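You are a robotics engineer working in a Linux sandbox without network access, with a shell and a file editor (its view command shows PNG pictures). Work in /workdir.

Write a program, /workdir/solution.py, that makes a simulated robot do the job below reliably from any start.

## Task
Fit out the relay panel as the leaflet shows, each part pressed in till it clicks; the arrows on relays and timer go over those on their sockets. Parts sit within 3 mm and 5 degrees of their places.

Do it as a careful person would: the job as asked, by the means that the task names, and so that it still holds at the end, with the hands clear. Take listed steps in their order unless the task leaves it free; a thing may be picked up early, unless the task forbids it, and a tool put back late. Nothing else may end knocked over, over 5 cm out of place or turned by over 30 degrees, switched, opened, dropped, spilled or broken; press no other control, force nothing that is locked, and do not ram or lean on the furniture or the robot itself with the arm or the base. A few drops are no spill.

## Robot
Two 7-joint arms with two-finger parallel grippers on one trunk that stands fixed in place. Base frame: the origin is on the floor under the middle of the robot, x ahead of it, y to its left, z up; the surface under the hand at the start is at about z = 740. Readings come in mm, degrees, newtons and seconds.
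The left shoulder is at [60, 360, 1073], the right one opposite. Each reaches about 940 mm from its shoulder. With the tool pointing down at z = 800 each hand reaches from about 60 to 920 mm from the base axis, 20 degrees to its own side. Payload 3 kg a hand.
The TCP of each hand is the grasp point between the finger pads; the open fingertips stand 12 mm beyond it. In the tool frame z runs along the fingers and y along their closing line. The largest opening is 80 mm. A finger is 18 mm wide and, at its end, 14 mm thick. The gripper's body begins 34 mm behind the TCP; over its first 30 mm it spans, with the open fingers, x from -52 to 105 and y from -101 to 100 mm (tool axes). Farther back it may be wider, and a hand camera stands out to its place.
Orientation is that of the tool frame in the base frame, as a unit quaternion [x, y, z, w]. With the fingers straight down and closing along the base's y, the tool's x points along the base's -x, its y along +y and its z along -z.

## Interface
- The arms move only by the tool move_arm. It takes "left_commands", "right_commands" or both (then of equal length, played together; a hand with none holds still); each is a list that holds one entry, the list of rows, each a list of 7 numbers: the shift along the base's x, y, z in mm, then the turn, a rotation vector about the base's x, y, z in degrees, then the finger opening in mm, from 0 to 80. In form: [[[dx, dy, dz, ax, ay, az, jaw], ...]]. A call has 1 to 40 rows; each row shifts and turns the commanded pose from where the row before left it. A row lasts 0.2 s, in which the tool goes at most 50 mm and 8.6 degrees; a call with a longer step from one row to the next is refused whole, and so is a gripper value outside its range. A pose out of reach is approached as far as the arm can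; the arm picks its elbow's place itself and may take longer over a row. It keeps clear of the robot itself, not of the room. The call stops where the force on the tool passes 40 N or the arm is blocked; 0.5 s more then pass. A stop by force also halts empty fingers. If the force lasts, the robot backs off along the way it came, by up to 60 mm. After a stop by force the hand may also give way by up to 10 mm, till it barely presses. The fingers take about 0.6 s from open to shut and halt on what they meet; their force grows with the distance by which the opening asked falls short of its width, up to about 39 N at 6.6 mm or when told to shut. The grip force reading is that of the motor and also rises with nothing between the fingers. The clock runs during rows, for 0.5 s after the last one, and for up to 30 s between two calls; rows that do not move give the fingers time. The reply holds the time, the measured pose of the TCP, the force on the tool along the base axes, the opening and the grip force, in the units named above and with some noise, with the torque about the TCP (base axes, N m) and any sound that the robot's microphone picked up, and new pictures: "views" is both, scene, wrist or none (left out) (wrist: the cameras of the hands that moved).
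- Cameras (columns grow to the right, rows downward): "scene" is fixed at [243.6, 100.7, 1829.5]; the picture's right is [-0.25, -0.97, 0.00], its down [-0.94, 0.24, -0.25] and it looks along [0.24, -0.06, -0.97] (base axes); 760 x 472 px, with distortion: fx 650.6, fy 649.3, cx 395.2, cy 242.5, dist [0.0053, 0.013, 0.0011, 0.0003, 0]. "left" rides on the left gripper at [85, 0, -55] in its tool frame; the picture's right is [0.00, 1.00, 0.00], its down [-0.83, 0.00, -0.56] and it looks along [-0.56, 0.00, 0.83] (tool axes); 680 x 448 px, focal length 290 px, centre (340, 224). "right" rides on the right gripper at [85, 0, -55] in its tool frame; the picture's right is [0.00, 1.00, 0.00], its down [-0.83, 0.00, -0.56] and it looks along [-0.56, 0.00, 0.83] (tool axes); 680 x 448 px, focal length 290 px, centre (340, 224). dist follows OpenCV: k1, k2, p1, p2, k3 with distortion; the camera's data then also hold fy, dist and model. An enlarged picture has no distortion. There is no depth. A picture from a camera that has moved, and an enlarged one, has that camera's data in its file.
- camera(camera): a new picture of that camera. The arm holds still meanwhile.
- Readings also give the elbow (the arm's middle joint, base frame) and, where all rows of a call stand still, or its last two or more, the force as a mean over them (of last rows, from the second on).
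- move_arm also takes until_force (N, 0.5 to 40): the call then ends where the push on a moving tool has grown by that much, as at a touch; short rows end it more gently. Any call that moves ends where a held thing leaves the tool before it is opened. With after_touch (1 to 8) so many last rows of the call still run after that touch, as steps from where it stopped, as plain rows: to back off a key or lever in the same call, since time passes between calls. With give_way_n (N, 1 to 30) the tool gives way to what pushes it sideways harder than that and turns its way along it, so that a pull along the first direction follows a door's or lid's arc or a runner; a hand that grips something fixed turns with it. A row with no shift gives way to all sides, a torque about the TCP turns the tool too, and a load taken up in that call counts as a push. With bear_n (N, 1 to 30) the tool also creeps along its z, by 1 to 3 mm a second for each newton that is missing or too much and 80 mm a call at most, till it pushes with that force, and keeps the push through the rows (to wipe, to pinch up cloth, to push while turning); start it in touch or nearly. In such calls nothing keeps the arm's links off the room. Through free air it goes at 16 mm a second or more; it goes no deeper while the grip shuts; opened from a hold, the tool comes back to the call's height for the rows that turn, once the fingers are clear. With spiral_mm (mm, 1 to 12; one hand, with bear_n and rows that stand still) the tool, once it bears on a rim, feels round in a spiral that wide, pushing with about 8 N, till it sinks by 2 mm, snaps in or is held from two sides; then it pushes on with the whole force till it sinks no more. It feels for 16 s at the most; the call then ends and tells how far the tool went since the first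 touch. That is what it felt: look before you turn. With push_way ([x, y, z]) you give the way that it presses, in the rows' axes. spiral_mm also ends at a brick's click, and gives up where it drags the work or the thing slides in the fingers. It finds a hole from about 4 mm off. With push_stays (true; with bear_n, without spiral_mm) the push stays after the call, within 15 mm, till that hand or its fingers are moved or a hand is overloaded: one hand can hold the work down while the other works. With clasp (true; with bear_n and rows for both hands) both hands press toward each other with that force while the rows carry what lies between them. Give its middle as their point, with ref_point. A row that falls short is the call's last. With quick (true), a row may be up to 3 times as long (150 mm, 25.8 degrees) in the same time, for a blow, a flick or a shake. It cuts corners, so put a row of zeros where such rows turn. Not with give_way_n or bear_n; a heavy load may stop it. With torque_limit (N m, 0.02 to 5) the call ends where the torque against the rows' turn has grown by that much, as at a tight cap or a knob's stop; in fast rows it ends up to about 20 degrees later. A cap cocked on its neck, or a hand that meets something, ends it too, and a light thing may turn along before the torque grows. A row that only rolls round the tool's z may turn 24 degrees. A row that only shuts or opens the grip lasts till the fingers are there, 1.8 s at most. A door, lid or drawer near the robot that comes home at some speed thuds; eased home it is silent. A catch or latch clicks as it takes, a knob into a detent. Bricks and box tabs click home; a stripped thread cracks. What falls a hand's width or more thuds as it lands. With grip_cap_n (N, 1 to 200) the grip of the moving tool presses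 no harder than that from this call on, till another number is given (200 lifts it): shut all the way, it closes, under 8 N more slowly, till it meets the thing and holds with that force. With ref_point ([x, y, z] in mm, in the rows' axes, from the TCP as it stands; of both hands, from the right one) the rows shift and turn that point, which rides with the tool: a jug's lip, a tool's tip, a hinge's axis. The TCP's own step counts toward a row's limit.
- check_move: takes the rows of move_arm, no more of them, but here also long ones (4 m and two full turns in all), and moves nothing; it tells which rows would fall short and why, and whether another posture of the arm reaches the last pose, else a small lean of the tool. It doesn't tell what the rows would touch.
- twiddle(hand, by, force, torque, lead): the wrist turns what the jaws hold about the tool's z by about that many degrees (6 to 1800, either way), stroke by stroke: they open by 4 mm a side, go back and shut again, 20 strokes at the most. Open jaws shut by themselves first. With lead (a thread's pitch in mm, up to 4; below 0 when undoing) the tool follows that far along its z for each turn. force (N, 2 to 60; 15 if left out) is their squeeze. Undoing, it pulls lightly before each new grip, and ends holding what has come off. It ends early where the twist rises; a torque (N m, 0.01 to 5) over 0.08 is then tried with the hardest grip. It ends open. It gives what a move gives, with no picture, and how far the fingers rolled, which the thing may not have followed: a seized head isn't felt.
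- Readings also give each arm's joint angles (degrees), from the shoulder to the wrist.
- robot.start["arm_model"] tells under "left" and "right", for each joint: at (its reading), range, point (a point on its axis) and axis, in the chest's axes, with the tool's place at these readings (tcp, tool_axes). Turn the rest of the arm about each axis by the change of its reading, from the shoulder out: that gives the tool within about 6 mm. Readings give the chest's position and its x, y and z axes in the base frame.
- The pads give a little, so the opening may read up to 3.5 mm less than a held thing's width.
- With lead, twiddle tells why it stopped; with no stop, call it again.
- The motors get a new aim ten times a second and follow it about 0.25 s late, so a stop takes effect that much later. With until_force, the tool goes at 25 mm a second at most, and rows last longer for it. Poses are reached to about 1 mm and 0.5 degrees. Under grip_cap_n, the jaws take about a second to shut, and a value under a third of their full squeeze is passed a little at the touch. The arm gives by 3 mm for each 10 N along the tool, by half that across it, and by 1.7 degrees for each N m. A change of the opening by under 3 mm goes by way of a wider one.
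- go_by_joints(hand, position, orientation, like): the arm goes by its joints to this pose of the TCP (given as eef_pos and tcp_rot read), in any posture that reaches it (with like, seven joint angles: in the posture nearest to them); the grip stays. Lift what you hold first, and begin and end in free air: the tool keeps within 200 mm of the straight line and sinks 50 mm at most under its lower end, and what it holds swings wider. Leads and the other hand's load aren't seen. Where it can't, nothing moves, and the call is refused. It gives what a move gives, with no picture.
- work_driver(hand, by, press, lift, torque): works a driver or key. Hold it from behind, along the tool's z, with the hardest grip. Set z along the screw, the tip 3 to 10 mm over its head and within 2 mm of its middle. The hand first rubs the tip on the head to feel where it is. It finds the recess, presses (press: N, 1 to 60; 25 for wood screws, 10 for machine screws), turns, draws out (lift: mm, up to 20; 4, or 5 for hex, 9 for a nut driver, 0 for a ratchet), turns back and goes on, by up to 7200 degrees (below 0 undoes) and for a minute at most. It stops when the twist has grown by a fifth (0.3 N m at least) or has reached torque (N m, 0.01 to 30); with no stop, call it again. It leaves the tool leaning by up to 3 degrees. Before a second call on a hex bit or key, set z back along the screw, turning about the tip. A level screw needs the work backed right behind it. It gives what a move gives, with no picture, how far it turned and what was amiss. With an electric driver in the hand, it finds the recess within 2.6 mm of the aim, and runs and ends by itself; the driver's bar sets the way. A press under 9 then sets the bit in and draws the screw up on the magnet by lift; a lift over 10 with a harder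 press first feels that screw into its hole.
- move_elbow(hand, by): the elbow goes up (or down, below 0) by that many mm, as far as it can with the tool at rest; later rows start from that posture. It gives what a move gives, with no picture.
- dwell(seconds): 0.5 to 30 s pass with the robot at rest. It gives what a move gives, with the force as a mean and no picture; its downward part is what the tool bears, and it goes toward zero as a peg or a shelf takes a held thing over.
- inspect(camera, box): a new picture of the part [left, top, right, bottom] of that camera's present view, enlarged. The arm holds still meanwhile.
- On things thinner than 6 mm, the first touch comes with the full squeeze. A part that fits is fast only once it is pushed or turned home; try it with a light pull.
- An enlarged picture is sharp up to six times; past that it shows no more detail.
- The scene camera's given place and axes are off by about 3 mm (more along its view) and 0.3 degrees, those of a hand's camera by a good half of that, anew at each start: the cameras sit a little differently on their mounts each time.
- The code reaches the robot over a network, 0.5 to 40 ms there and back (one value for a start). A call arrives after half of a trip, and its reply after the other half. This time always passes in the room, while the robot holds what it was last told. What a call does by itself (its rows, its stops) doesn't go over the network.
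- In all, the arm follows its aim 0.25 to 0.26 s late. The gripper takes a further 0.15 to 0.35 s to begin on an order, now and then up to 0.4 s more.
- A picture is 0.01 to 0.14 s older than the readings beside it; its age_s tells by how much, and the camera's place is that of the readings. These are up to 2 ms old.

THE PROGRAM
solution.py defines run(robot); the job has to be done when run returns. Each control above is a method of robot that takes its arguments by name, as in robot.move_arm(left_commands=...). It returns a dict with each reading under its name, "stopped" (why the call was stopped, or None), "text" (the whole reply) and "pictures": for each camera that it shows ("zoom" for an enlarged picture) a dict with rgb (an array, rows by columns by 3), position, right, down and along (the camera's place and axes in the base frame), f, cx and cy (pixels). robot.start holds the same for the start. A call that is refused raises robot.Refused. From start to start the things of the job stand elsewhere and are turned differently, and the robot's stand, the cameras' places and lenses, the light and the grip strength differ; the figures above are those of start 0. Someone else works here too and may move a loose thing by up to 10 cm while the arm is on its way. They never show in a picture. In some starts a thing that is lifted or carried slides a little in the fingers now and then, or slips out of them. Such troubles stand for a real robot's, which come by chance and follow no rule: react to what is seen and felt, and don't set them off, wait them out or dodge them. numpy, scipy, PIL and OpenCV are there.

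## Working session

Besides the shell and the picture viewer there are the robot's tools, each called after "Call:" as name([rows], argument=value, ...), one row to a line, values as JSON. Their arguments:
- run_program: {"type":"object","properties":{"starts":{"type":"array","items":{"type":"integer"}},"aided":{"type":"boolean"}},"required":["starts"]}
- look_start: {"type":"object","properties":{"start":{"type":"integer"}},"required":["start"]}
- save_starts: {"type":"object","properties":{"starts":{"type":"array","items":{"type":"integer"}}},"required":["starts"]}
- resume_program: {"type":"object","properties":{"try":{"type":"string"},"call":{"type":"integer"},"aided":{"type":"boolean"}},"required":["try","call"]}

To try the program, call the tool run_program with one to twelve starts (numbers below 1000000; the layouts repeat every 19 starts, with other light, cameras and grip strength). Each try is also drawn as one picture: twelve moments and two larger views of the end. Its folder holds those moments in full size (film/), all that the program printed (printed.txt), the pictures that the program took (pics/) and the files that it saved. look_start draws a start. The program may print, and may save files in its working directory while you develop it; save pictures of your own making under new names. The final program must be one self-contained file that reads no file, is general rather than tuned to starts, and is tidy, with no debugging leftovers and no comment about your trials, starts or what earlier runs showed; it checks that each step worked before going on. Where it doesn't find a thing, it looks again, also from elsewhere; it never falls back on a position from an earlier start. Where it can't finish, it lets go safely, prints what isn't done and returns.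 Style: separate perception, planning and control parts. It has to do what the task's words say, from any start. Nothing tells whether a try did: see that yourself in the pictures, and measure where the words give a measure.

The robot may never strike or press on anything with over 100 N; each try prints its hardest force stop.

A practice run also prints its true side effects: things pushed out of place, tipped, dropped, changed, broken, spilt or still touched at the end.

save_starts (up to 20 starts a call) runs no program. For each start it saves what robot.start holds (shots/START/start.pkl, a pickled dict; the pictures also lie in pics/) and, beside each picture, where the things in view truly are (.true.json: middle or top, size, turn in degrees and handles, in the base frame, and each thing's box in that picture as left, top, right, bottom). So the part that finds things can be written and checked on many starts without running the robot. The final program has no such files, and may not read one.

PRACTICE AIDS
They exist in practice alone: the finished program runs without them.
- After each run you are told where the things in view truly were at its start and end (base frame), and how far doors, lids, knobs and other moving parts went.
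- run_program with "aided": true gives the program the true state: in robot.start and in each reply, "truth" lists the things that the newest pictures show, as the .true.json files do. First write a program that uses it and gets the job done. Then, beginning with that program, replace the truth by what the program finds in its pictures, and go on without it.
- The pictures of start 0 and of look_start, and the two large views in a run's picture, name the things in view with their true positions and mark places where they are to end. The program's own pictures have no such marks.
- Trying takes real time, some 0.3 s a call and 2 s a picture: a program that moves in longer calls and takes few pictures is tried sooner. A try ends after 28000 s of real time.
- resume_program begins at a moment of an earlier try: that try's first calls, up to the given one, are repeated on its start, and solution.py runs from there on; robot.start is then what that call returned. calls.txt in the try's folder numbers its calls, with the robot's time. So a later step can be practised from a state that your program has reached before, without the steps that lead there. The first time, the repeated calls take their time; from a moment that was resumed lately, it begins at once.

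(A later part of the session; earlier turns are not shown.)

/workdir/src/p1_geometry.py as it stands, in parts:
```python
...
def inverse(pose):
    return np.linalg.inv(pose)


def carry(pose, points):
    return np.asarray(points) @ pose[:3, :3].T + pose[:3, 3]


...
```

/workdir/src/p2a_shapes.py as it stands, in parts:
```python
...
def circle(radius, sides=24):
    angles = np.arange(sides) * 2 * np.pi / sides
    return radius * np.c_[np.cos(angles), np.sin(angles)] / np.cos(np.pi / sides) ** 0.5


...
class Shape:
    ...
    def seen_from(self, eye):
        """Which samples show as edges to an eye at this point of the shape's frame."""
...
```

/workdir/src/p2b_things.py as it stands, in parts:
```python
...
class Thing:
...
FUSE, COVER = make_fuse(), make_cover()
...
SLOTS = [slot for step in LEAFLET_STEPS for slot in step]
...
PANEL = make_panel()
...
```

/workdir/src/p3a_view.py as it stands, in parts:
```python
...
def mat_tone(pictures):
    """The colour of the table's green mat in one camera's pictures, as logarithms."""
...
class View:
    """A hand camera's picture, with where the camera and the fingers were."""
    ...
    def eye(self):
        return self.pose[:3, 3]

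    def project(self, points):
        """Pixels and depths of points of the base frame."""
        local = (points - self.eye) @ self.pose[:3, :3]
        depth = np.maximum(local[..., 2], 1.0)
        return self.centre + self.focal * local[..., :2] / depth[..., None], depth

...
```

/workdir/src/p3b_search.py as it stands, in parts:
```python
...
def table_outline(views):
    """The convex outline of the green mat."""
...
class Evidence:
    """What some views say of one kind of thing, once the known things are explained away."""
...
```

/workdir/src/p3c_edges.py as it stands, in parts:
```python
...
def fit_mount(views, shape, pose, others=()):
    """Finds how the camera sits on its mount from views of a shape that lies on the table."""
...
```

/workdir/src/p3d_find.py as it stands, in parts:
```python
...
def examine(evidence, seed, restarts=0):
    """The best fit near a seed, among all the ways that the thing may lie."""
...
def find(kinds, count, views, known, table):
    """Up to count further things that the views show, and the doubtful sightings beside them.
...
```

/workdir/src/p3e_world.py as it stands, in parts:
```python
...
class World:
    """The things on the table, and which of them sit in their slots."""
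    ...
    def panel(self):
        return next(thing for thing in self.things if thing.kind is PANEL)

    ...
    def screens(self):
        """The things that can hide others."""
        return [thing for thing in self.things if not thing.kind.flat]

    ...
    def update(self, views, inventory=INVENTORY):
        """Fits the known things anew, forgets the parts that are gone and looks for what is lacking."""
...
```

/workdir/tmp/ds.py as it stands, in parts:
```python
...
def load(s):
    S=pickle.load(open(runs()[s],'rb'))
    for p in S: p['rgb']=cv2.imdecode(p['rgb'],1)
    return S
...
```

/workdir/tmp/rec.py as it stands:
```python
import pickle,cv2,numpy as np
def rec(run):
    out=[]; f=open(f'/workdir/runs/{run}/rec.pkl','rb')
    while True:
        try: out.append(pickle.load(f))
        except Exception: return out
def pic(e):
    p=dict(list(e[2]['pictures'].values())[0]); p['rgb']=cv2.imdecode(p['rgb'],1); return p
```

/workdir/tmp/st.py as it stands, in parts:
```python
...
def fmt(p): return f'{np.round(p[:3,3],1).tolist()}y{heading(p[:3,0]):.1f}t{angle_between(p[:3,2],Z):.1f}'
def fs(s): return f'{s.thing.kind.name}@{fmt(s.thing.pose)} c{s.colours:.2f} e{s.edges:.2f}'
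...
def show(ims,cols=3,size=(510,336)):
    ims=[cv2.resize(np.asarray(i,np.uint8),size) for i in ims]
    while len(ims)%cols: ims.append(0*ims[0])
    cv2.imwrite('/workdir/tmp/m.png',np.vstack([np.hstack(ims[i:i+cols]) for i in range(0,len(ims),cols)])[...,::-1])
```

```bash
cd /workdir; cat src/p6_job.py
```

```text
# ======================================================================================
# The job
# ======================================================================================

# Where a hand stops to look over its half of the table: x, y outward, and its yaw outward.
SURVEYS = [[(400, 340, 0), (400, 115, 0), (620, 115, 0), (620, 340, 0)],
           [(480, 400, 30), (330, 200, -20), (520, 30, -40), (700, 230, 20)]]
HOVER = 42.0
EMPTY = 5.0  # shut fingers that are no farther apart hold nothing
TRIES_PER_SLOT = 20
REPEATS = 6  # of one and the same trouble


class Job:
    """Brings the parts to their slots, one hand at a time."""

    def __init__(self, robot):
        self.arms = {side: Arm(robot, side) for side in ("left", "right")}
        self.reaches = {side: arm.reach for side, arm in self.arms.items()}
        self.arm = self.arms["left"]  # the one at work
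        self.world = World()
        self.held = None  # the move whose part is in its hand
        self.studied = set()  # the parts seen from close by since anything moved them
        self.scene_of_work = None  # where things may have changed last

    # ---------------------------------------------------------------- getting about

    def terrain(self):
        return Terrain(self.world.things, self.world.table)

    def way_to(self, goal):
        arm, held = self.arm, self.held
        load = carry(inverse(held.grasp), held.part.kind.skin) if held else np.zeros((0, 3))
        return route(arm.reach, self.terrain(), arm.aim, goal, arm.jaw, load)

    def go(self, goal):
        self.arm.follow(self.way_to(goal))

    def can_go(self, goal):
        try:
            return self.arm.can_follow(self.way_to(goal))
        except Trouble:
            return False

    def park(self):
        if not self.arm.near(self.arm.rest, 20):
            self.go(self.arm.rest)

    def use(self, side):
        if side != self.arm.side:
            self.park()
            self.arm = self.arms[side]

    def use_nearer_arm(self, place):
        ease = {side: reach.ease(place[None] + 150 * Z)[0] for side, reach in self.reaches.items()}
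        if ease[self.arm.side] < 0:
            self.use(max(ease, key=ease.get))

    # ---------------------------------------------------------------- looking

    def look(self, target, wishes, span=None, subject=None):
        """Views of a place, taken by the hand at work from the wished directions."""
        if not self.held:
            self.arm.set_jaw(OPEN)
        screens = [thing for thing in self.world.things
                   if thing.kind is LEAFLET or (subject and thing is not subject and not thing.kind.flat)]
        views = []
        for tool in viewpoints(self.arm.reach, self.terrain(), screens, target, wishes):
            if self.can_go(tool):
                self.go(tool)
                views.append(self.arm.view(target, span))
        return views

    def survey(self, stops):
        """Both hands look over the whole table from high up."""
        self.park()
        views = []
        for arm in self.arms.values():
            arm.set_jaw(OPEN)
            pictures, outward = [], -arm.reach.sign
            for x, y, yaw in stops:
                arm.follow([tool_pose([x, outward * y, 1050], outward * yaw, 12)])
                pictures.append(arm.picture())
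            arm.follow([arm.rest])
            arm.tone = mat_tone(pictures) if arm.tone is None else arm.tone
            views += [View(picture, OPEN, arm.tone, arm.mount) for picture in pictures]
        if self.world.table is None:
            self.world.table = table_outline(views)
            self.reaches["right"].wall = self.world.table[:, 1].min()
        self.world.update(views)
        self.studied.clear()

    def settle_doubts(self):
        """Looks from close by at what might be a part that is lacking."""
        doubts, self.world.doubts = self.world.doubts, []
        for part in doubts:
            if self.world.lacking([part.kind]):
                self.world.things.append(part)
                self.use_nearer_arm(part.position)
                self.study(part)

    def find_everything(self):
        self.settle_doubts()
        for stops in SURVEYS:
            if not self.world.complete():
                self.survey(stops)
                self.settle_doubts()

    def look_round(self, place):
        """Finds the things anew, first round a place and then, if need be, all over the table."""
        self.use_nearer_arm(place)
        self.world.update(self.look(np.r_[place[:2], TABLE + 20], WIDE_VIEWS))
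        self.studied.clear()
        self.find_everything()

    def calibrate(self):
        """Finds from views of the panel how the working hand's camera sits on its mount."""
        for _ in range(3):
            panel = self.world.panel
            self.scene_of_work = panel.position
            views = self.look(panel.position + 19 * Z, MOUNT_VIEWS, 220)
            mount, pose, support = fit_mount(views, PANEL.shape, panel.pose, self.world.screens())
            if support > 0.5:
                self.arm.mount = mount
                return self.world.set_pose(panel, pose)
            self.survey(SURVEYS[0])

    def study(self, part):
        """Looks at a part from close by to find just how it lies; forgets it if it is not there."""
        self.scene_of_work = part.position
        views, sighting = [], Sighting(part, 0.0, 0.0)
        for wishes in (CLOSE_VIEWS, OTHER_VIEWS):
            views += self.look(part.position, wishes, 2.4 * part.kind.radius + 45, part)
            if len(views) > 1:
                sighting = examine(self.world.evidence(part, views), part.position, 120)
                part.pose = sighting.thing.pose
                if sighting.edges > 0.74 or sighting.colours < -0.15:
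                    break
        if not sighting.borne_out or sighting.edges < 0.55:
            self.world.things.remove(part)
            return False
        self.world.refit_boards(views, part.position)
        self.studied.add(part)
        return True

    # ---------------------------------------------------------------- choosing

    def feasible(self, move):
        """Whether there is a free way for a move, and the arm can follow it."""
        self.use(move.side)
        arm, goal = self.arm, move.goal @ move.grasp
        terrain = Terrain(self.world.apart_from(move.part), self.world.table)
        start = arm.aim if self.held else move.part.pose @ move.grasp
        load = carry(inverse(move.grasp), move.part.kind.skin)
        try:
            corners = [] if self.held else route(arm.reach, self.terrain(), arm.aim, start, arm.jaw)
            corners += route(arm.reach, terrain, start, goal, move.width, load)
        except Trouble:
            return False
        return arm.can_follow(corners)

    def first_feasible(self, moves):
        ordered = sorted(moves, key=lambda move: move.cost - 1.0 * (move.side == self.arm.side))
        return next((move for move in ordered[:6] + ordered[6::8] if self.feasible(move)), None)

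    def choose(self, slot):
        """The next move for a slot, once the part to be moved has been seen from close by."""
        while True:
            move = self.first_feasible(next_moves(slot, self.world, self.reaches))
            if move and move.part in self.studied:
                return move
            unseen = [part for part in self.world.loose() if part.kind is slot.kind and part not in self.studied]
            if not any(part.kind is slot.kind for part in self.world.loose()):
                raise Trouble(f"no {slot.kind.name} is found")
            if not move and not unseen:
                raise Trouble(f"no way is seen to bring the {slot.kind.name}")
            if not move:
                self.use_nearer_arm(unseen[0].position)
            part = move.part if move else unseen[0]
            if not self.study(part):
                raise Trouble(f"the {part.kind.name} is not where it was")

    def choose_for_held(self, slot):
        """The best move for the part in the hand as it sits there now."""
        held, world = self.held, self.world
        planner = MovePlanner(held.part, world.things, world, self.reaches, held)
        goal = world.seat_for(held.goal, held.slot) if held.slot else held.goal
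        options = [lambda: planner.onto(goal, held.slot)] if slot else []
        if slot and slot.kind is held.part.kind:
            options += [functools.partial(planner.toward, slot, world.panel, detours) for detours in range(3)]
        options.append(lambda: planner.aside([world.panel.position]))
        for option in options:
            move = self.first_feasible(option())
            if move:
                return move
        raise Trouble(f"no place is seen for the {held.part.kind.name}")

    # ---------------------------------------------------------------- handling

    def check_hold(self):
        width = self.arm.width
        if not (width > EMPTY if self.held.pinch else abs(width - self.held.width) < 4.5):
            raise Trouble(f"the {self.held.part.kind.name} is not in the fingers")

    def pick(self, move):
        arm, part, world = self.arm, move.part, self.world
        self.scene_of_work = part.position
        self.go(backed(part.pose @ move.grasp, HOVER))
        arm.set_jaw(move.width + 2 * move.gap)
        view = arm.view()
        sighting = refine(world.evidence(part, [view]), part.pose, freedom=ON_TABLE)
        tool = sighting.thing.pose @ move.grasp
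        world.mishaps.append(tool)
        if not sighting.borne_out or world.disturbed(view, part.position):
            raise Trouble("things do not lie as they did")
        self.studied.discard(part)
        for height, pace in [(HOVER - 5, 3), (15, 4), (0, 2)]:
            if not arm.creep(backed(tool, height), pace, 5.0):
                break
        if not arm.near(tool, 3):
            raise Trouble(f"the fingers met something above the {part.kind.name}")
        arm.set_jaw(0.0)
        move.grasp = move.grasp @ shift(*carry(inverse(tool), arm.pose[:3, 3]) * [1, 0, 1])
        self.held = move
        world.things.remove(part)
        self.check_hold()
        self.lift()
        world.mishaps.pop()

    def lift(self):
        """Draws the held part up a little, and leaves it alone if it is fast."""
        arm, kind = self.arm, self.held.part.kind
        arm.relax()
        came_up = arm.creep(raised(arm.aim, 22), 3.0, 20.0)
        self.check_hold()
        if not came_up:
            self.let_go()
            raise Trouble(f"the {kind.name} does not come up")

    def measure(self):
        """Finds how the part sits in the hand and, over a slot, where the panel is."""
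        arm, held = self.arm, self.held
        self.check_hold()
        kind, middle = held.part.kind, (arm.pose @ inverse(held.grasp))[:3, 3]
        views = [arm.view(middle - 10 * Z, 2 * kind.radius + 40)] + ([arm.view()] if held.slot else [])
        sighting = fit_in_hand(views[0], kind, views[0].tool @ inverse(held.grasp), self.world.screens())
        as_expected = sighting.borne_out and np.linalg.norm(sighting.thing.position - middle) < 6
        if not as_expected and sighting.edges < 0.8:
            raise Trouble(f"the {kind.name} is not seen in the fingers")
        held.part.pose, held.grasp = sighting.thing.pose, inverse(sighting.thing.pose) @ views[0].tool
        if held.slot and not self.world.refit_panel(views, held.part):
            self.world.update(self.look(self.world.panel.position, WIDE_VIEWS), SCENERY)

    def line_up(self, slot):
        """Carries the held part over its goal, and corrects the plan by what is seen there."""
        for _ in range(5):
            self.go(raised(self.held.goal @ self.held.grasp, HOVER))
            self.measure()
            self.held = self.choose_for_held(slot)
            if self.arm.near(raised(self.held.goal @ self.held.grasp, HOVER), 8, 6):
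                return
        raise Trouble(f"the {self.held.part.kind.name} does not come into line")

    def let_go(self):
        """Opens the hand just enough and lifts it off the part."""
        arm, held = self.arm, self.held
        self.scene_of_work = arm.pose[:3, 3]
        arm.relax()
        held.part.pose = tidied(held.part.kind, arm.pose @ inverse(held.grasp))
        arm.set_jaw(max(held.width, arm.width) + 2 * held.release)
        self.held = None
        self.world.things.append(held.part)
        if not arm.creep(raised(arm.aim, HOVER), 4.0, 6.0):
            raise Trouble("the fingers caught on something")

    def put_down(self):
        arm, tool = self.arm, self.held.goal @ self.held.grasp
        if arm.creep(raised(tool, HOVER - 5), 3.0, 4.0) and arm.creep(raised(tool, 4), 4.0, 4.0):
            if arm.creep(raised(tool, -3), 0.6, 2.5):
                arm.creep(raised(tool, -25), 1.0, 2.5)
        self.check_hold()
        if arm.pose[2, 3] > tool[2, 3] + 9:
            raise Trouble("something lies in the way")
        self.let_go()

    def press_in(self):
        """Presses the held part into its seat, feeling round if it stalls; tells whether it clicked."""
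        arm, held = self.arm, self.held
        above = held.part.kind.entry + 3.5
        tool = held.goal @ held.grasp
        if not (arm.creep(raised(tool, HOVER - 5), 3.0, 4.0) and arm.creep(raised(tool, above + 3), 4.0, 4.0)):
            return False
        self.measure()
        tool = self.world.seat_for(held.goal, held.slot) @ held.grasp
        if not (arm.near(raised(tool, above), 6, 6) and arm.creep(raised(tool, above), 1.0, 4.0)):
            return False
        for force in (16.0, 24.0):
            way = arm.aim[2, 3] - tool[2, 3] + 0.3 * force + 1.5
            arm.creep(raised(arm.aim, -way), 0.8, max(force - arm.force[2], 2.0))
            if arm.clicked:
                return True
        arm.feel_in(30.0)
        return arm.clicked

    def confirm(self, part, slot):
        """Checks by eye that a part is home."""
        world = self.world
        views = [self.arm.view(part.position, 2 * part.kind.radius + 60)]
        glance = refine(world.evidence(part, views), world.seat_for(part.pose, slot), 4.0, UP_OR_DOWN)
        at_a_glance = glance.borne_out and world.in_slot(glance.thing.pose, slot)
        if not (at_a_glance or self.study(part) and world.in_slot(part.pose, slot)):
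            raise Trouble(f"the {part.kind.name} is not home")
        world.seat(part, slot)

    def deliver(self, slot):
        """Takes the held part to its slot, or to a place on the way there."""
        for _ in range(3):
            self.line_up(slot)
            if not self.held.slot:
                return self.put_down()
            part = self.held.part
            if self.press_in():
                self.let_go()
                return self.confirm(part, slot)
            self.check_hold()
            self.lift()
        raise Trouble(f"the {self.held.part.kind.name} does not click in")

    def lay_aside(self):
        """Puts the held part on a free place or, failing that, down where it is."""
        arm = self.arm
        try:
            self.held.slot = None
            self.held = self.choose_for_held(None)
            self.go(raised(self.held.goal @ self.held.grasp, HOVER))
            self.put_down()
        except Trouble:
            if self.held and arm.width > EMPTY:
                arm.creep(raised(arm.aim, TABLE - arm.aim[2, 3]), 2.0, 3.0)
                self.let_go()

    def empty_hand(self):
        """Gets rid of a part that is still in the hand, and lifts the hand clear."""
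        arm = self.arm
        arm.send([STILL] * 3)
        if self.held and arm.width > EMPTY:
            arm.relax()
            if arm.creep(raised(arm.aim, 12), 1.0, 5.0):
                self.lay_aside()
            else:
                self.let_go()
        if self.held:
            print(f"The {self.held.part.kind.name} is out of the fingers.")
            self.held, self.scene_of_work = None, arm.pose[:3, 3]
            arm.set_jaw(arm.width + 8)  # a thin wall between the pads reads as nothing
        if arm.pose[2, 3] < TABLE + 130:
            arm.creep(raised(arm.aim, TABLE + 130 - arm.aim[2, 3]), 5.0, 10.0)

    # ---------------------------------------------------------------- the whole

    def prepare(self):
        for arm in self.arms.values():
            arm.follow([raised(arm.aim, max(1040 - arm.aim[2, 3], 1)), arm.rest])
        for stops in SURVEYS:
            if any(self.world.lacking(kinds) for kinds, _ in SCENERY):
                self.survey(stops)
        if self.world.lacking([PANEL]):
            raise Trouble("the panel is not found")
        for side in reversed(self.arms):
            self.use(side)
            self.calibrate()
        self.find_everything()

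    def advance(self, slot):
        """Makes one move toward filling a slot."""
        move = self.choose(slot)
        if move.part.kind is slot.kind and self.world.in_slot(move.part.pose, slot, 0.8):
            self.world.seat(move.part, slot)
        else:
            self.pick(move)
            if move.pinch:
                self.lay_aside()
                self.look_round(self.scene_of_work)
            else:
                self.deliver(slot)

    def fill(self, slot):
        upset, troubles = False, []
        for _ in range(TRIES_PER_SLOT):
            try:
                if upset:
                    self.empty_hand()
                    self.look_round(self.scene_of_work)
                upset = False
                self.advance(slot)
            except (Trouble, ValueError, self.arm.robot.Refused) as trouble:
                print(f"{slot.name}: {trouble}")
                upset = True
                troubles.append(str(trouble))
                if troubles.count(troubles[-1]) > REPEATS:
                    break
            if slot in self.world.seated:
                return print(f"{slot.name}: home")
        raise Trouble(f"the {slot.name} could not be fitted")

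    def do(self):
        self.prepare()
        for slot in SLOTS:
            self.fill(slot)

    def finish(self):
        if self.world.table is not None:
            self.empty_hand()
            self.park()


def run(robot):
    job = Job(robot)
    for stage in (job.do, job.finish):
        try:
            stage()
        except Exception as trouble:  # whatever it is, the hands are still to let go and to withdraw
            print(f"Given up: {trouble}")
    undone = [slot.name for slot in SLOTS if slot not in job.world.seated]
    print("Not done: " + ", ".join(undone) if undone else "All parts are home.")
```

```bash
cd /workdir; cat tmp/st.py; echo ------; cat tmp/hook.py; echo ------; cat tmp/flip.py; echo -----; cat tmp/pm.py; echo ----; cat tmp/chk.py; echo; head -5 tmp/end025.txt; cat tmp/ends.py
```

```text
exec(open('/workdir/tmp/t11.py').read().rsplit('if __name__',1)[0])
KINDS={k.name:k for k in KN.values()}
def truth(r):
    T=r.get('truth') or []; return T if isinstance(T,list) else sum([v['things'] if isinstance(v,dict) else v for v in T.values()],[])
def fmt(p): return f'{np.round(p[:3,3],1).tolist()}y{heading(p[:3,0]):.1f}t{angle_between(p[:3,2],Z):.1f}'
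def fs(s): return f'{s.thing.kind.name}@{fmt(s.thing.pose)} c{s.colours:.2f} e{s.edges:.2f}'
class Run:
    def __init__(s,run):
        s.R=rec(run); s.states=[]; f=open(f'/workdir/runs/{run}/states.pkl','rb')
        while True:
            try: s.states.append(pickle.load(f))
            except Exception: break
    def state(s,n): return [st for _,st in s.states if st['n']<=n][-1]
    def world(s,n):
        st=s.state(n); w=World(); w.table=st['table']; w.things=[Thing(KINDS[k],p) for k,p in st['things']]
        w.seated={sl:w.things[st['seated'][sl.name]] for sl in SLOTS if sl.name in st['seated']}; w.mishaps=list(st['mishaps']); return w
    def reaches(s,n):
        r={h:Reach(h,s.R[0][2]['chest position']) for h in('left','right')}; r['right'].wall=s.state(n)['table'][:,1].min(); return r
    def reading(s,n): return [e[2] for e in s.R[:n+1] if 'left_width' in e[2]][-1]
    def view(s,n):
        st=s.state(max(n,s.states[0][1]['n'])); h=s.R[n][1]['camera']; p=pic(s.R[n]); p['position']=p['position']+st['offsets'][h]
        v=View(p,s.reading(n)[h+'_width'],st['tones'][h],st['mounts'][h]); v.rgb=p['rgb']; return v
    def truth(s,n,name=''): return [(t['name'],t['centre'],t['yaw'],t['tilt']) for t in truth(s.R[n][2]) if name in t['name']]
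def show(ims,cols=3,size=(510,336)):
    ims=[cv2.resize(np.asarray(i,np.uint8),size) for i in ims]
    while len(ims)%cols: ims.append(0*ims[0])
    cv2.imwrite('/workdir/tmp/m.png',np.vstack([np.hstack(ims[i:i+cols]) for i in range(0,len(ims),cols)])[...,::-1])
------


# ---- dev hook ----
import pickle, time, traceback
_real_run = run
JOB = []
class _Rec:
    def __init__(s, robot):
        s.r, s.start, s.Refused = robot, robot.start, robot.Refused
        s.f = open('rec.pkl', 'wb'); s.n = 0; s.log = open('log.txt', 'w', buffering=1); s.dump('start', {}, robot.start); s.truth = {}; s.dropped = set(); s.rng = np.random.default_rng((int(np.asarray(robot.start["pictures"]["scene"]["rgb"]).sum()) if INJECT else 0) + SEED)
    def dump(s, name, kw, reply):
        r = dict(reply)
        r['pictures'] = {k: {**p, 'rgb': cv2.imencode('.png', np.asarray(p['rgb']))[1]} for k, p in (reply.get('pictures') or {}).items()}
        pickle.dump((name, kw, r), s.f); s.f.flush()
    def inject(s, kw):
        h = 'left' if 'left_commands' in kw else 'right'; rows = np.array(kw[h + '_commands'][0]); job = JOB[0]
        level = np.linalg.norm(rows.sum(0)[:2])
        if not (job.held and level > 30 and len(job.world.seated) not in s.dropped and s.rng.random() < abs(INJECT)): return s.r.move_arm(**kw)
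        k = s.rng.integers(max(len(rows) - 3, 1))
        if INJECT < 0:
            at = carry(inverse(job.world.panel.pose), job.arm.aim[:3, 3] + np.cumsum(rows[:, :3], 0)); over = np.flatnonzero((np.abs(at[:, 0]) < 135) & (np.abs(at[:, 1]) < 65))
            if not len(over): return s.r.move_arm(**kw)
            k = max(s.rng.choice(over[:max(1, len(over) - 1)]) - s.rng.integers(1, 3), 0)
        s.dropped.add(len(job.world.seated))
        rows = np.r_[rows, np.zeros((4, 7))][:k + 4]; rows[k:, 6] = min(job.held.width + 10, 80)
        s.r.move_arm(**{h + '_commands': [rows.tolist()]}); s.n += 1
        r = dict(s.r.move_arm(**{h + '_commands': [[[0.] * 7] * 3]})); r['stopped'] = 'INJECTED slip'; s.dump('filler', {}, {})
        print('INJECT', job.held.part.kind.name, r[h + '_eef_pos'], file=s.log)
        return r
    def __getattr__(s, name):
        def call(**kw):
            s.n += 1
            try: r = s.inject(kw) if name == 'move_arm' and INJECT else getattr(s.r, name)(**kw)
            except s.Refused as e:
                s.dump(name, kw, {'refused': str(e)}); print(f'#{s.n} REFUSED', e, file=s.log); raise
            s.dump(name, kw, r)
            if 'spiral_mm' in kw: print('SPIRAL', r['stopped'], '||', r['text'][:600].replace('\n', ' / '), file=s.log)
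            if name == 'move_arm':
                h = 'left' if 'left_commands' in kw else 'right'; rows = np.array(kw[h + '_commands'][0])
                extra = [l[:90] for l in r['text'].split('\n') if l.startswith('heard') or 'spiral' in l or 'first touch' in l or 'reach' in l or 'leant' in l]
                print(f"#{s.n} t{r['time']:.0f} {h[0]} n{len(rows)} d{np.round(rows.sum(0)[:3],1).tolist()} uf{kw.get('until_force',0):.0f} -> {r[h+'_eef_pos']} F{r[h+'_wrist_force']} w{r[h+'_width']}", (r['stopped'] or '')[:95], *extra, file=s.log)
            elif name == 'go_by_joints': h = kw['hand']; print(f"#{s.n} joints {h[0]} -> {r[h+'_eef_pos']} {r[h+'_joint angles']} {r['stopped']}", file=s.log)
            else: print(f'#{s.n} {name}', r['text'][:150] if name == 'check_move' and 'short' in r['text'] else '', file=s.log)
            return r
        return call
def _fmt(v):
    if isinstance(v, Sighting): return f'S({_fmt(v.thing)} c{v.colours:.2f} e{v.edges:.2f})'
    if isinstance(v, Thing): return f'{v.kind.name}@{_fmt(v.pose)}'
    if isinstance(v, Move): return f'Move({_fmt(v.part)} {v.side} grasp{np.round(v.grasp[:3,3],1).tolist()} lean{angle_between(v.grasp[:3,2],-Z):.1f} w{v.width} gap{v.gap:.1f} {"PINCH" * v.pinch} rel{v.release} -> {_fmt(v.goal)} {v.slot and v.slot.name} c{v.cost:.1f})'
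    if isinstance(v, Slot): return v.name
    if isinstance(v, np.ndarray) and v.shape == (4, 4): return f'{np.round(v[:3,3],1).tolist()}y{heading(v[:3,0]):.1f}t{angle_between(v[:3,2],Z):.1f}'
    if isinstance(v, np.ndarray): return str(np.round(v, 1).tolist())
    if isinstance(v, (float, np.floating)): return f'{v:.2f}'
    if isinstance(v, tuple): return '(' + ', '.join(map(_fmt, v)) + ')'
    if isinstance(v, (bool, np.bool_, str, type(None))): return str(v)
    if isinstance(v, list) and not v: return '[]'
    if isinstance(v, list) and v and isinstance(v[0], Sighting): return ' '.join(map(_fmt, v))
    return '.'
def _trace(log):
    def wrap(f, name, pre, post=None):
        def g(*a, **k):
            if pre: print('>', name, *[_fmt(x) for x in a[1:]], file=log)
            t = time.time()
            try: r = f(*a, **k)
            except Trouble as e: print('!', name, e, file=log); raise
            if r is not None or post: print('<', name, _fmt(r), post(*a) if post else '', f'[{time.time()-t:.1f}s]', file=log)
            return r
        return g
    for n in 'survey look_round calibrate study settle_doubts choose choose_for_held pick let_go put_down press_in confirm empty_hand fill'.split(): setattr(Job, n, wrap(getattr(Job, n), n, True))
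    World.refit_panel = wrap(World.refit_panel, 'refit_panel', False, lambda w, *a: _fmt(w.panel))
    World.update = wrap(World.update, 'update', False, lambda w, *a: ' | '.join(_fmt(t) for t in w.things))
    for n in ('disturbed',): setattr(World, n, wrap(getattr(World, n), n, False))
    World.in_slot = wrap(World.in_slot, 'in_slot', False, lambda w, s, slot, *a: _fmt(s) + ' seat ' + _fmt(w.panel.pose @ slot.seat))
    G = globals()
    _init, _view, _study = Job.__init__, View.__init__, G['examine']
    def init(job, robot): _init(job, robot); JOB.append(job)
    Job.__init__ = init
    states = open('states.pkl', 'wb'); _choose = Job.choose
    def state(job): w = job.world; return dict(n=job.arm.robot.n, table=w.table, things=[(t.kind.name, t.pose) for t in w.things], seated={s.name: w.things.index(t) for s, t in w.seated.items()}, mishaps=w.mishaps, mounts={h: a.mount for h, a in job.arms.items()}, tones={h: a.tone for h, a in job.arms.items()}, offsets={h: np.mean(a.camera_offsets, 0) for h, a in job.arms.items()})
    for n in ('choose', 'study', 'pick', 'look_round'):
        def saver(job, *a, f=getattr(Job, n), n=n):
            pickle.dump((n, state(job)), states); states.flush(); return f(job, *a)
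        setattr(Job, n, saver)
    G['fit_in_hand'] = wrap(G['fit_in_hand'], 'fit_in_hand', False, lambda v, k, p, o: 'from ' + _fmt(p))
    G['fit_mount'] = wrap(G['fit_mount'], 'fit_mount', False)
    G['examine'] = wrap(G['examine'], 'examine', False)
    _find = G['find']; _wfind = wrap(_find, 'find', False); G['find'] = lambda k, c, *a: (_wfind if c else _find)(k, c, *a)
    _refine = G['refine']
    def refine2(evidence, pose, reach=3.0, freedom=None):
        r = _refine(evidence, pose, reach, freedom)
        if freedom is UP_OR_DOWN: print('< glance', _fmt(r), file=log)
        if freedom is ON_TABLE: print('< hover', _fmt(r), 'from', _fmt(pose), file=log)
        return r
    G['refine'] = refine2
    _next, pinched, rng = G['next_moves'], {}, np.random.default_rng(int(time.time() * 1000) % 9999)
    def next2(slot, world, reaches):
        moves = _next(slot, world, reaches)
        if INJECT and moves and pinched.setdefault(slot, rng.random() < 0.12):
            part = moves[0].part; planner = MovePlanner(part, world.apart_from(part), world, reaches, pinch=True)
            planner.picks = planner.picks + 30 * rng.random(planner.picks.shape[1])
            if part in JOB[0].studied: pinched[slot] = False
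            return planner.aside([world.panel.position]) or moves
        return moves
    G['next_moves'] = next2
    _press, _measure, biased, inpress = Job.press_in, Job.measure, set(), []
    def press2(job):
        inpress.append(1)
        try: return _press(job)
        finally: inpress.pop()
    def measure2(job):
        _measure(job)
        if SEED == 77 and inpress and job.held.slot not in biased:
            biased.add(job.held.slot); a = rng.uniform(0, 6.283); m = rng.uniform(1.8, 3.2)
            d = m * np.array([np.cos(a), np.sin(a), 0]); job.held.grasp = shift(*d) @ job.held.grasp
            print('BIAS', job.held.part.kind.name, d.round(1), file=log)
    Job.press_in, Job.measure = press2, measure2
def run(robot):
    cv2.setNumThreads(1)
    r = _Rec(robot); _trace(r.log); t = time.time()
    import builtins
    G = globals(); lines = []
    def quiet(*a, **k):
        if 'file' in k: return builtins.print(*a, **k)
        builtins.print('PRINT', *a, file=r.log)
        if not str(a[0]).endswith(': home') and lines.count(a[0]) < 2: builtins.print(f'#{r.n}', *a)
        lines.append(a[0])
    G['print'] = quiet
    _real_run(r); builtins.print('real', round(time.time() - t), 'cpu', round(time.process_time()))
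------
# offline: one part left, lying in every way at random places; follow the planner to the seat
exec(open('/workdir/tmp/st.py').read())
import sys,time,glob
names=sys.argv[1].split(','); N=int(sys.argv[2]); seed=int(sys.argv[3]); only=sys.argv[4] if len(sys.argv)>4 else None
rng=np.random.default_rng(seed)
class Light(Run):
    def __init__(s,run):
        s.states=[]; f=open(f'/workdir/runs/{run}/states.pkl','rb')
        while True:
            try: s.states.append(pickle.load(f))
            except Exception: break
runs=[Light(r.split('/')[-1]) for r in sorted(glob.glob('/workdir/runs/02[23]_*'))]
RESTS=dict(zip(['up','side0','side1','side2','side3','down'],ANY_FACE_DOWN))
def face(p): k=np.argmax(np.abs(p[2,:3])); return '+-'[int(p[2,k]<0)]+'xyz'[k]
for name in names:
  kind=KINDS[name.replace('_',' ')]; slot=[s for s in SLOTS if s.kind is kind][-1]
  for rn,rest in RESTS.items():
    if only and rn not in only: continue
    out=[]; t0=time.time()
    for i in range(N):
        R=runs[rng.integers(len(runs))]
        sts=[st for _,st in R.states if slot.name not in st['seated'] and len(st['seated'])==SLOTS.index(slot) and any(k==kind.name for k,_ in st['things'])]
        if not sts: continue
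        w=R.world(sts[0]['n']); w.mishaps=[]; reaches={h:Reach(h,[0,0,1073]) for h in('left','right')}; reaches['right'].wall=w.table[:,1].min()
        part=[p for p in w.loose() if p.kind is kind][0]
        places,free,inland=Terrain(w.apart_from(part),w.table).level_ground()
        ok=(free>0.9*kind.radius)&(np.linalg.norm(places[:,:2]-w.panel.position[:2],axis=1)<330)&(places[:,0]<800)
        sp=places[ok][rng.integers(ok.sum())]; part.pose=shift(sp[0],sp[1],sp[2]+kind.height_at_rest(rest))@turn(Z,rng.uniform(0,360))@rest
        seq=[]
        for k in range(7):
            mv=next_moves(slot,w,reaches)
            if not mv: seq.append('NONE'); break
            m=mv[0]
            if m.slot: break
            seq.append(('P' if m.pinch else '')+('' if m.part is part else 'o')+face(m.goal)+'t'*int(np.abs(m.goal[2,:3]).max()<0.99)); g=levelled(m.goal); g[2,3]+=kind.height_at_rest(g)-kind.height_at_rest(m.goal); m.part.pose=g if not m.pinch else m.goal
        else: seq.append('LOOP')
        out.append(' '.join(seq)+(f' @{sp[:2].round()}' if 'LOOP' in seq or 'NONE' in seq else ''))
    print(name,rn,face(rest),'%.0fs'%(time.time()-t0),' | '.join(out),flush=True)
-----
import sys,glob,cv2,numpy as np
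ims=[]
for n in sys.argv[2:]:
    f=glob.glob(f'/workdir/runs/{sys.argv[1]}/pics/{int(n):03d}_*.png')[0]; im=cv2.resize(cv2.imread(f),(400,264)); cv2.putText(im,n,(5,20),0,0.7,(0,255,255),2); ims.append(im)
while len(ims)%4: ims.append(0*ims[0])
cv2.imwrite('/workdir/tmp/m.png',np.vstack([np.hstack(ims[i:i+4]) for i in range(0,len(ims),4)]))
----
import numpy as np,sys
S={'f':[(-96,0,773),(-96,33,773),(-96,-33,773)],'c':[(-96,0,779.3)],'r':[(-10,34,787),(54,34,787),(-10,-34,787)],'t':[(54,-34,789.3)],'g':[(116,30,768.3)],'o':[(116,-30,768.3)]}
for line in open(sys.argv[1]):
    v=line.split(); st=v[0]; px,py,pa=map(float,v[1:4]); P=np.array(v[4:],float).reshape(10,4)
    c,s=np.cos(np.radians(pa)),np.sin(np.radians(pa)); used=set(); D=[];A=[]
    for k,(x,y,z,a) in zip('fffcrrrtgo',P):
        l=np.array([c*(x-px)+s*(y-py),-s*(x-px)+c*(y-py),z]); d=np.linalg.norm(np.array(S[k])-l,axis=1); used.add((k,d.argmin())); D.append(d.min())
        m=180 if k in 'fc' else 360; A.append(abs((a-pa+m/2)%m-m/2))
    print(st,'slots',len(used),'worst mm %.1f'%max(D),'worst deg %.0f'%max(A))

100 514 44 -92 518 139 773 -92 485 140 773 88 551 138 773 88 518 140 779 -92 549 52 787 -92 546 -12 787 -92 481 55 787 -92 478 -9 789 -92 540 -74 768 -92 480 -71 767 -92
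101 496 90 -164 598 85 773 16 580 149 773 -164 589 117 773 -164 588 117 779 -164 496 126 787 -164 515 60 787 -164 453 43 787 -164 435 108 789 -164 393 30 767 -164 376 87 767 -164
102 670 -21 -101 656 80 773 79 721 67 773 79 688 73 773 79 688 74 779 -101 694 -80 787 -100 706 -17 787 -101 639 -5 787 -101 627 -67 789 -101 678 -140 768 -101 619 -129 768 -101
103 607 49 -89 605 144 773 91 638 145 773 -89 572 143 773 91 605 144 779 -89 573 58 787 -89 643 -5 787 -88 641 59 787 -89 575 -6 789 -89 640 -67 767 -88 580 -68 768 -89
104 632 44 -99 680 133 773 -99 615 144 773 -99 647 138 773 81 647 138 778 81 600 59 787 -99 667 48 787 -100 657 -15 787 -99 590 -4 789 -99 644 -76 768 -99 584 -66 768 -99
import glob,sys,cv2,numpy as np
ims=[]
for d in sorted(glob.glob(f'/workdir/runs/{sys.argv[1]}_*')):
    im=cv2.imread(d+'/film.png')[600:1000,656:1264]
    f=sorted(glob.glob(d+'/film/*.png'))[-1]; im=cv2.imread(f); h,w=im.shape[:2]
    im=cv2.resize(im[int(.28*h):int(.83*h),int(.2*w):int(.75*w)],(400,250)); cv2.putText(im,d[-3:],(5,20),0,0.7,(0,255,255),2); ims.append(im)
while len(ims)%4: ims.append(0*ims[0])
cv2.imwrite('/workdir/tmp/m.png',np.vstack([np.hstack(ims[i:i+4]) for i in range(0,len(ims),4)]))
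```

```bash
cd /workdir; ls runs/026_start115; cat runs/026_start115/printed.txt | head -60; ls runs/026_start115/pics | wc -l;  ls runs/026_start115/pics | sed -n 1,400p | tr '\n' ' ' | sed 's/[0-9]*_[a-z]*.json //g' | cut -c1-3000
```

```text
calls.txt
film
film.png
pics
printed.txt
solution.py
middle fuse: home
back fuse: home
front fuse: home
fuse cover: the part left the fingers on the way
The fuse cover is out of the fingers.
fuse cover: the fuse cover is not in the fingers
The fuse cover is out of the fingers.
fuse cover: the fuse cover is not in the fingers
Given up: the fuse cover could not be fitted
The fuse cover is out of the fingers.
Not done: fuse cover, relay K1, relay K2, relay K3, timer, green plug X1, orange plug X2
434
000_left.png 000_right.png 000_scene.png 010_left.png 012_left.png 016_left.png 018_left.png 023_right.png 025_right.png 029_right.png 031_right.png 040_zoom.png 046_zoom.png 052_zoom.png 057_zoom.png 061_zoom.png 072_zoom.png 078_zoom.png 083_zoom.png 089_zoom.png 094_zoom.png 1001_left.png 1007_left.png 1012_left.png 1016_zoom.png 1019_zoom.png 1022_zoom.png 1027_left.png 102_zoom.png 1048_left.png 1051_left.png 1057_left.png 105_zoom.png 1062_left.png 1066_zoom.png 1069_zoom.png 1072_zoom.png 1077_left.png 108_zoom.png 1096_left.png 1100_left.png 1105_left.png 1110_left.png 1114_zoom.png 1117_zoom.png 1120_zoom.png 1125_left.png 1145_left.png 1148_left.png 1153_left.png 1159_left.png 1164_zoom.png 1167_zoom.png 1170_zoom.png 1175_left.png 117_left.png 1187_left.png 1190_left.png 1196_left.png 1201_left.png 1205_zoom.png 1208_zoom.png 1211_zoom.png 1216_left.png 1228_left.png 1231_left.png 1235_left.png 1239_left.png 1243_zoom.png 1246_zoom.png 1249_zoom.png 1253_left.png 128_zoom.png 142_zoom.png 145_zoom.png 148_zoom.png 156_left.png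 169_zoom.png 170_left.png 174_zoom.png 175_left.png 182_zoom.png 190_zoom.png 193_zoom.png 196_zoom.png 204_left.png 216_zoom.png 217_left.png 221_zoom.png 222_left.png 228_zoom.png 236_zoom.png 240_zoom.png 243_zoom.png 249_left.png 259_zoom.png 273_zoom.png 276_zoom.png 279_zoom.png 286_left.png 297_zoom.png 298_left.png 303_zoom.png 304_left.png 310_zoom.png 318_zoom.png 321_zoom.png 324_zoom.png 328_left.png 341_left.png 344_left.png 347_left.png 351_left.png 356_zoom.png 359_zoom.png 362_zoom.png 367_left.png 389_left.png 392_left.png 395_left.png 398_left.png 402_zoom.png 405_zoom.png 408_zoom.png 414_left.png 435_left.png 438_left.png 443_left.png 448_left.png 453_zoom.png 456_zoom.png 459_zoom.png 463_zoom.png 468_zoom.png 473_zoom.png 478_left.png 498_left.png 502_left.png 507_left.png 512_left.png 517_zoom.png 520_zoom.png 523_zoom.png 528_left.png 548_left.png 551_left.png 556_left.png 561_left.png 566_zoom.png 569_zoom.png 572_zoom.png 577_left.png 598_left.png 601_left.png 607_left.png 612_left.png 616_zoom.png 619_zoom.png 622_zoom.png 628_left.png 648_left.png 651_left.png 657_left.png 663_left.png 667_zoom.png 670_zoom.png 673_zoom.png 678_left.png 699_left.png 702_left.png 708_left.png 713_left.png 717_zoom.png 720_zoom.png 723_zoom.png 729_left.png 748_left.png 751_left.png 756_left.png 761_left.png 765_zoom.png 769_zoom.png 772_zoom.png 777_left.png 797_left.png 800_left.png 806_left.png 812_left.png 816_zoom.png 819_zoom.png 822_zoom.png 827_left.png 848_left.png 851_left.png 857_left.png 862_left.png 866_zoom.png 869_zoom.png 872_zoom.png 877_left.png 
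```

```bash
cd /workdir; cat runs/026_start115/pics/356_zoom.json; echo; cat runs/026_start115/pics/351_left.json; echo; cat tmp/t11.py | head -40; python3 tmp/pm.py 026_start115 341 351 356 359 362 367 389 402 405 408 414 453 456 459 1243 1246
```

```text
{"position": [505.0, 132.8, 963.3], "right": [0.6405, 0.7679, -0.0019], "down": [0.6364, -0.5294, 0.5609], "along": [0.4297, -0.3604, -0.8279], "f": 461.5, "cx": 540.9, "cy": 304.0, "age_s": 0.033}
{"position": [365.9, 170.3, 1059.1], "right": [0.5258, 0.8506, 0.0031], "down": [0.7411, -0.4599, 0.4891], "along": [0.4176, -0.2548, -0.8722], "f": 290.1, "cx": 340.0, "cy": 224.0, "age_s": 0.012}
exec(open('/workdir/tmp/lab.py').read())
from rec import *
np.set_printoptions(suppress=True,linewidth=150)
def nomof(p):
    nom=shift(*p['position']); nom[:3,:3]=Rotation.from_matrix(np.array([p['right'],p['down'],p['along']]).T).as_matrix(); return nom
def poseof(r,h):
    P=shift(*r[h+'_eef_pos']); P[:3,:3]=Rotation.from_quat(r[h+'_tcp_rot']).as_matrix(); return P
if __name__=='__main__':
 for run in ['014_start14','014_start27','014_start21','014_start3']:
  R=rec(run); D={'left':[],'right':[]}; RT={'left':[],'right':[]}
  for i,(n,kw,r) in enumerate(R):
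    if 'right_eef_pos' in r: last=r; lk=kw
    if n in('inspect','camera'):
        h=kw['camera']; P=poseof(last,h); tool=nomof(list(r['pictures'].values())[0])@inverse(HAND_CAMERA)
        D[h].append(step_between(P,tool)); RT[h].append(P[:3,:3])
  for k,v in D.items():
      v=np.array(v); A=np.concatenate([np.c_[np.eye(3),M] for M in RT[k]]); x=np.linalg.lstsq(A,v[:,:3].ravel(),rcond=None)[0]
      st=step_between(poseof(R[0][2],k),nomof(R[0][2]['pictures'][k])@inverse(HAND_CAMERA))
      print(run,k,len(v),'mean',v.mean(0).round(2),'sd',v.std(0)[:3].round(2),'base/tool',x.round(2),'at start',st[:3].round(2))
```

View /workdir/tmp/m.png

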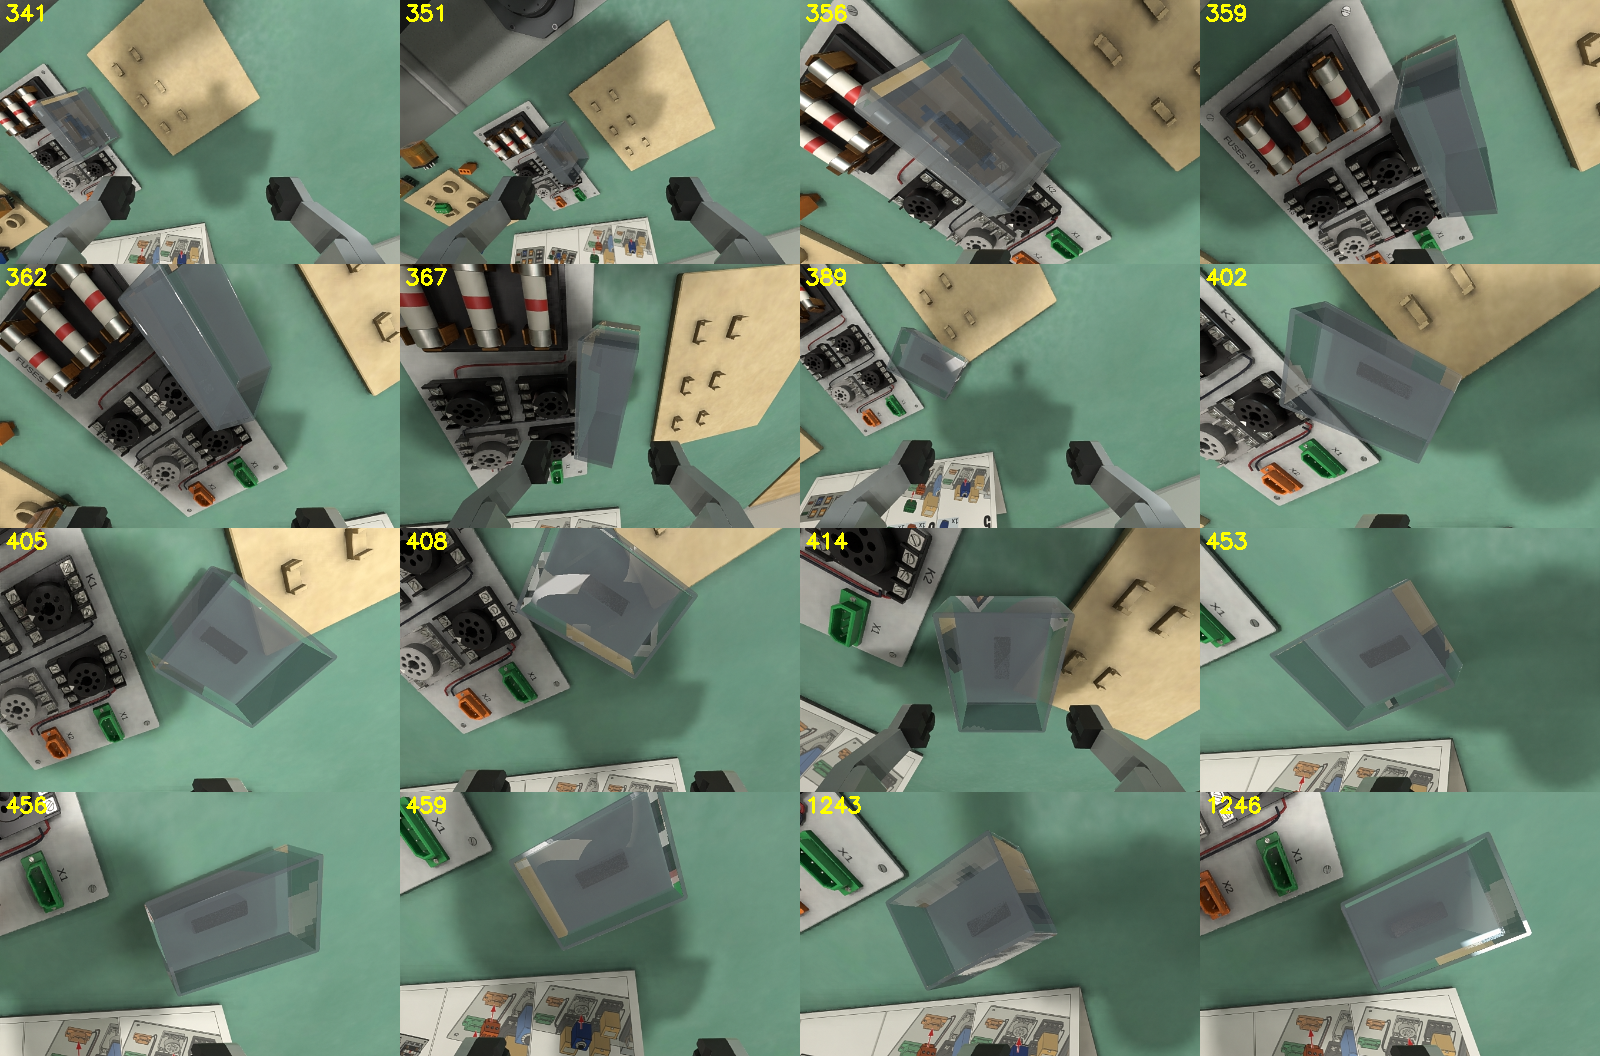

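```bash
cd /workdir; cat > tmp/cv1.py <<'EOF'
exec(open('/workdir/tmp/st.py').read())
import json,glob,time
RUN='026_start115'
def P(n):
    f=glob.glob(f'/workdir/runs/{RUN}/pics/{n:03d}_*.png')[0]; p=json.load(open(f[:-4]+'.json')); p['rgb']=cv2.imread(f)[...,::-1].copy(); return p
tone=mat_tone([P(n) for n in (10,12,16,18)]); toneR=mat_tone([P(n) for n in (23,25,29,31)])
def V(n,t=tone,m=np.eye(4)): p=P(n); v=View(p,80,t,m); v.rgb=p['rgb']; return v
sv=[V(n) for n in (10,12,16,18)]+[V(n,toneR) for n in (23,25,29,31)]
w=World(); w.table=table_outline(sv); w.update(sv)
print([t.kind.name+fmt(t.pose) for t in w.things])
mount,pose,sup=fit_mount([V(n) for n in (72,78,83,89,94)],PANEL.shape,w.panel.pose,w.screens()); print(sup); w.panel.pose=pose
w.things=[t for t in w.things if t.kind not in (FUSE,COVER)]+[Thing(FUSE,pose@s.seat) for s in SLOTS[:3]]
def draw(v,thing):
    im=v.rgb.copy(); sh=thing.kind.shape; s=sh.seen_from(carry(inverse(thing.pose),v.eye))
    for u in v.project(carry(thing.pose,sh.points[s]))[0]: cv2.circle(im,tuple(u.round().astype(int)),1,(255,255,0),-1)
    return im
ims=[]
for wide,close in [((341,344,347,351),(356,359,362)),((389,392,395,398),(402,405,408)),((435,438,443,448),(453,456,459)),((1228,1231,1235,1239),(1243,1246,1249))]:
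    t=time.time(); vs=[V(n,m=mount) for n in wide]; f,d=find([COVER],1,vs,w.things,w.table); print('wide',[fs(s) for s in f],[fs(s) for s in d],round(time.time()-t))
    s0=(f+d)[0]; t=time.time(); vs=[V(n,m=mount) for n in close]; s=examine(Evidence(COVER,vs,w.things,w.table),s0.thing.position,120); print('   close',fs(s),round(time.time()-t),flush=True)
    ims+=[draw(v,s.thing) for v in vs]
show(ims)
EOF
OMP_NUM_THREADS=1 python3 tmp/cv1.py
```

```text
['leaflet[857.6, -186.4, 740.0]y-109.6t0.0', 'panel[528.3, -88.0, 740.0]y-3.7t0.0', 'fuse board[523.4, 177.8, 740.0]y-86.3t0.0', 'relay board[531.7, -381.5, 740.0]y-88.9t0.0', 'fuse cover[607.7, 197.7, 773.0]y-94.9t0.0', 'timer[642.0, -431.0, 782.6]y59.1t0.0', 'relay[360.1, -291.8, 754.8]y-158.3t92.1', 'relay[543.4, -284.7, 780.2]y159.2t0.0', 'relay[388.9, -410.8, 770.4]y-87.1t0.0', 'green plug[489.0, -405.8, 756.6]y-122.2t90.0', 'orange plug[435.7, -230.7, 754.1]y54.5t0.0', 'fuse[490.5, 102.8, 753.8]y99.6t0.0', 'fuse[419.2, 116.6, 755.5]y28.9t7.3', 'fuse[677.3, 94.0, 744.8]y24.3t0.0']
0.8025497907543383
wide ['fuse cover@[502.2, -8.9, 776.6]y-95.0t113.9 c0.70 e0.76'] [] 3
   close fuse cover@[502.7, -8.8, 777.1]y84.4t114.9 c0.58 e0.85 2
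wide ['fuse cover@[614.5, 52.7, 764.2]y119.8t180.0 c0.48 e0.75'] [] 3
   close fuse cover@[614.9, 53.2, 765.4]y-60.1t180.0 c0.41 e0.87 2
wide ['fuse cover@[726.3, 53.4, 763.9]y-0.3t180.0 c0.44 e0.80'] [] 3
   close fuse cover@[727.2, 53.9, 765.2]y179.8t180.0 c0.41 e0.74 18
wide ['fuse cover@[729.3, 20.5, 768.5]y178.6t4.9 c0.46 e0.46'] [] 3
   close fuse cover@[729.4, 20.5, 765.5]y-178.8t150.7 c0.58 e0.81 7
```

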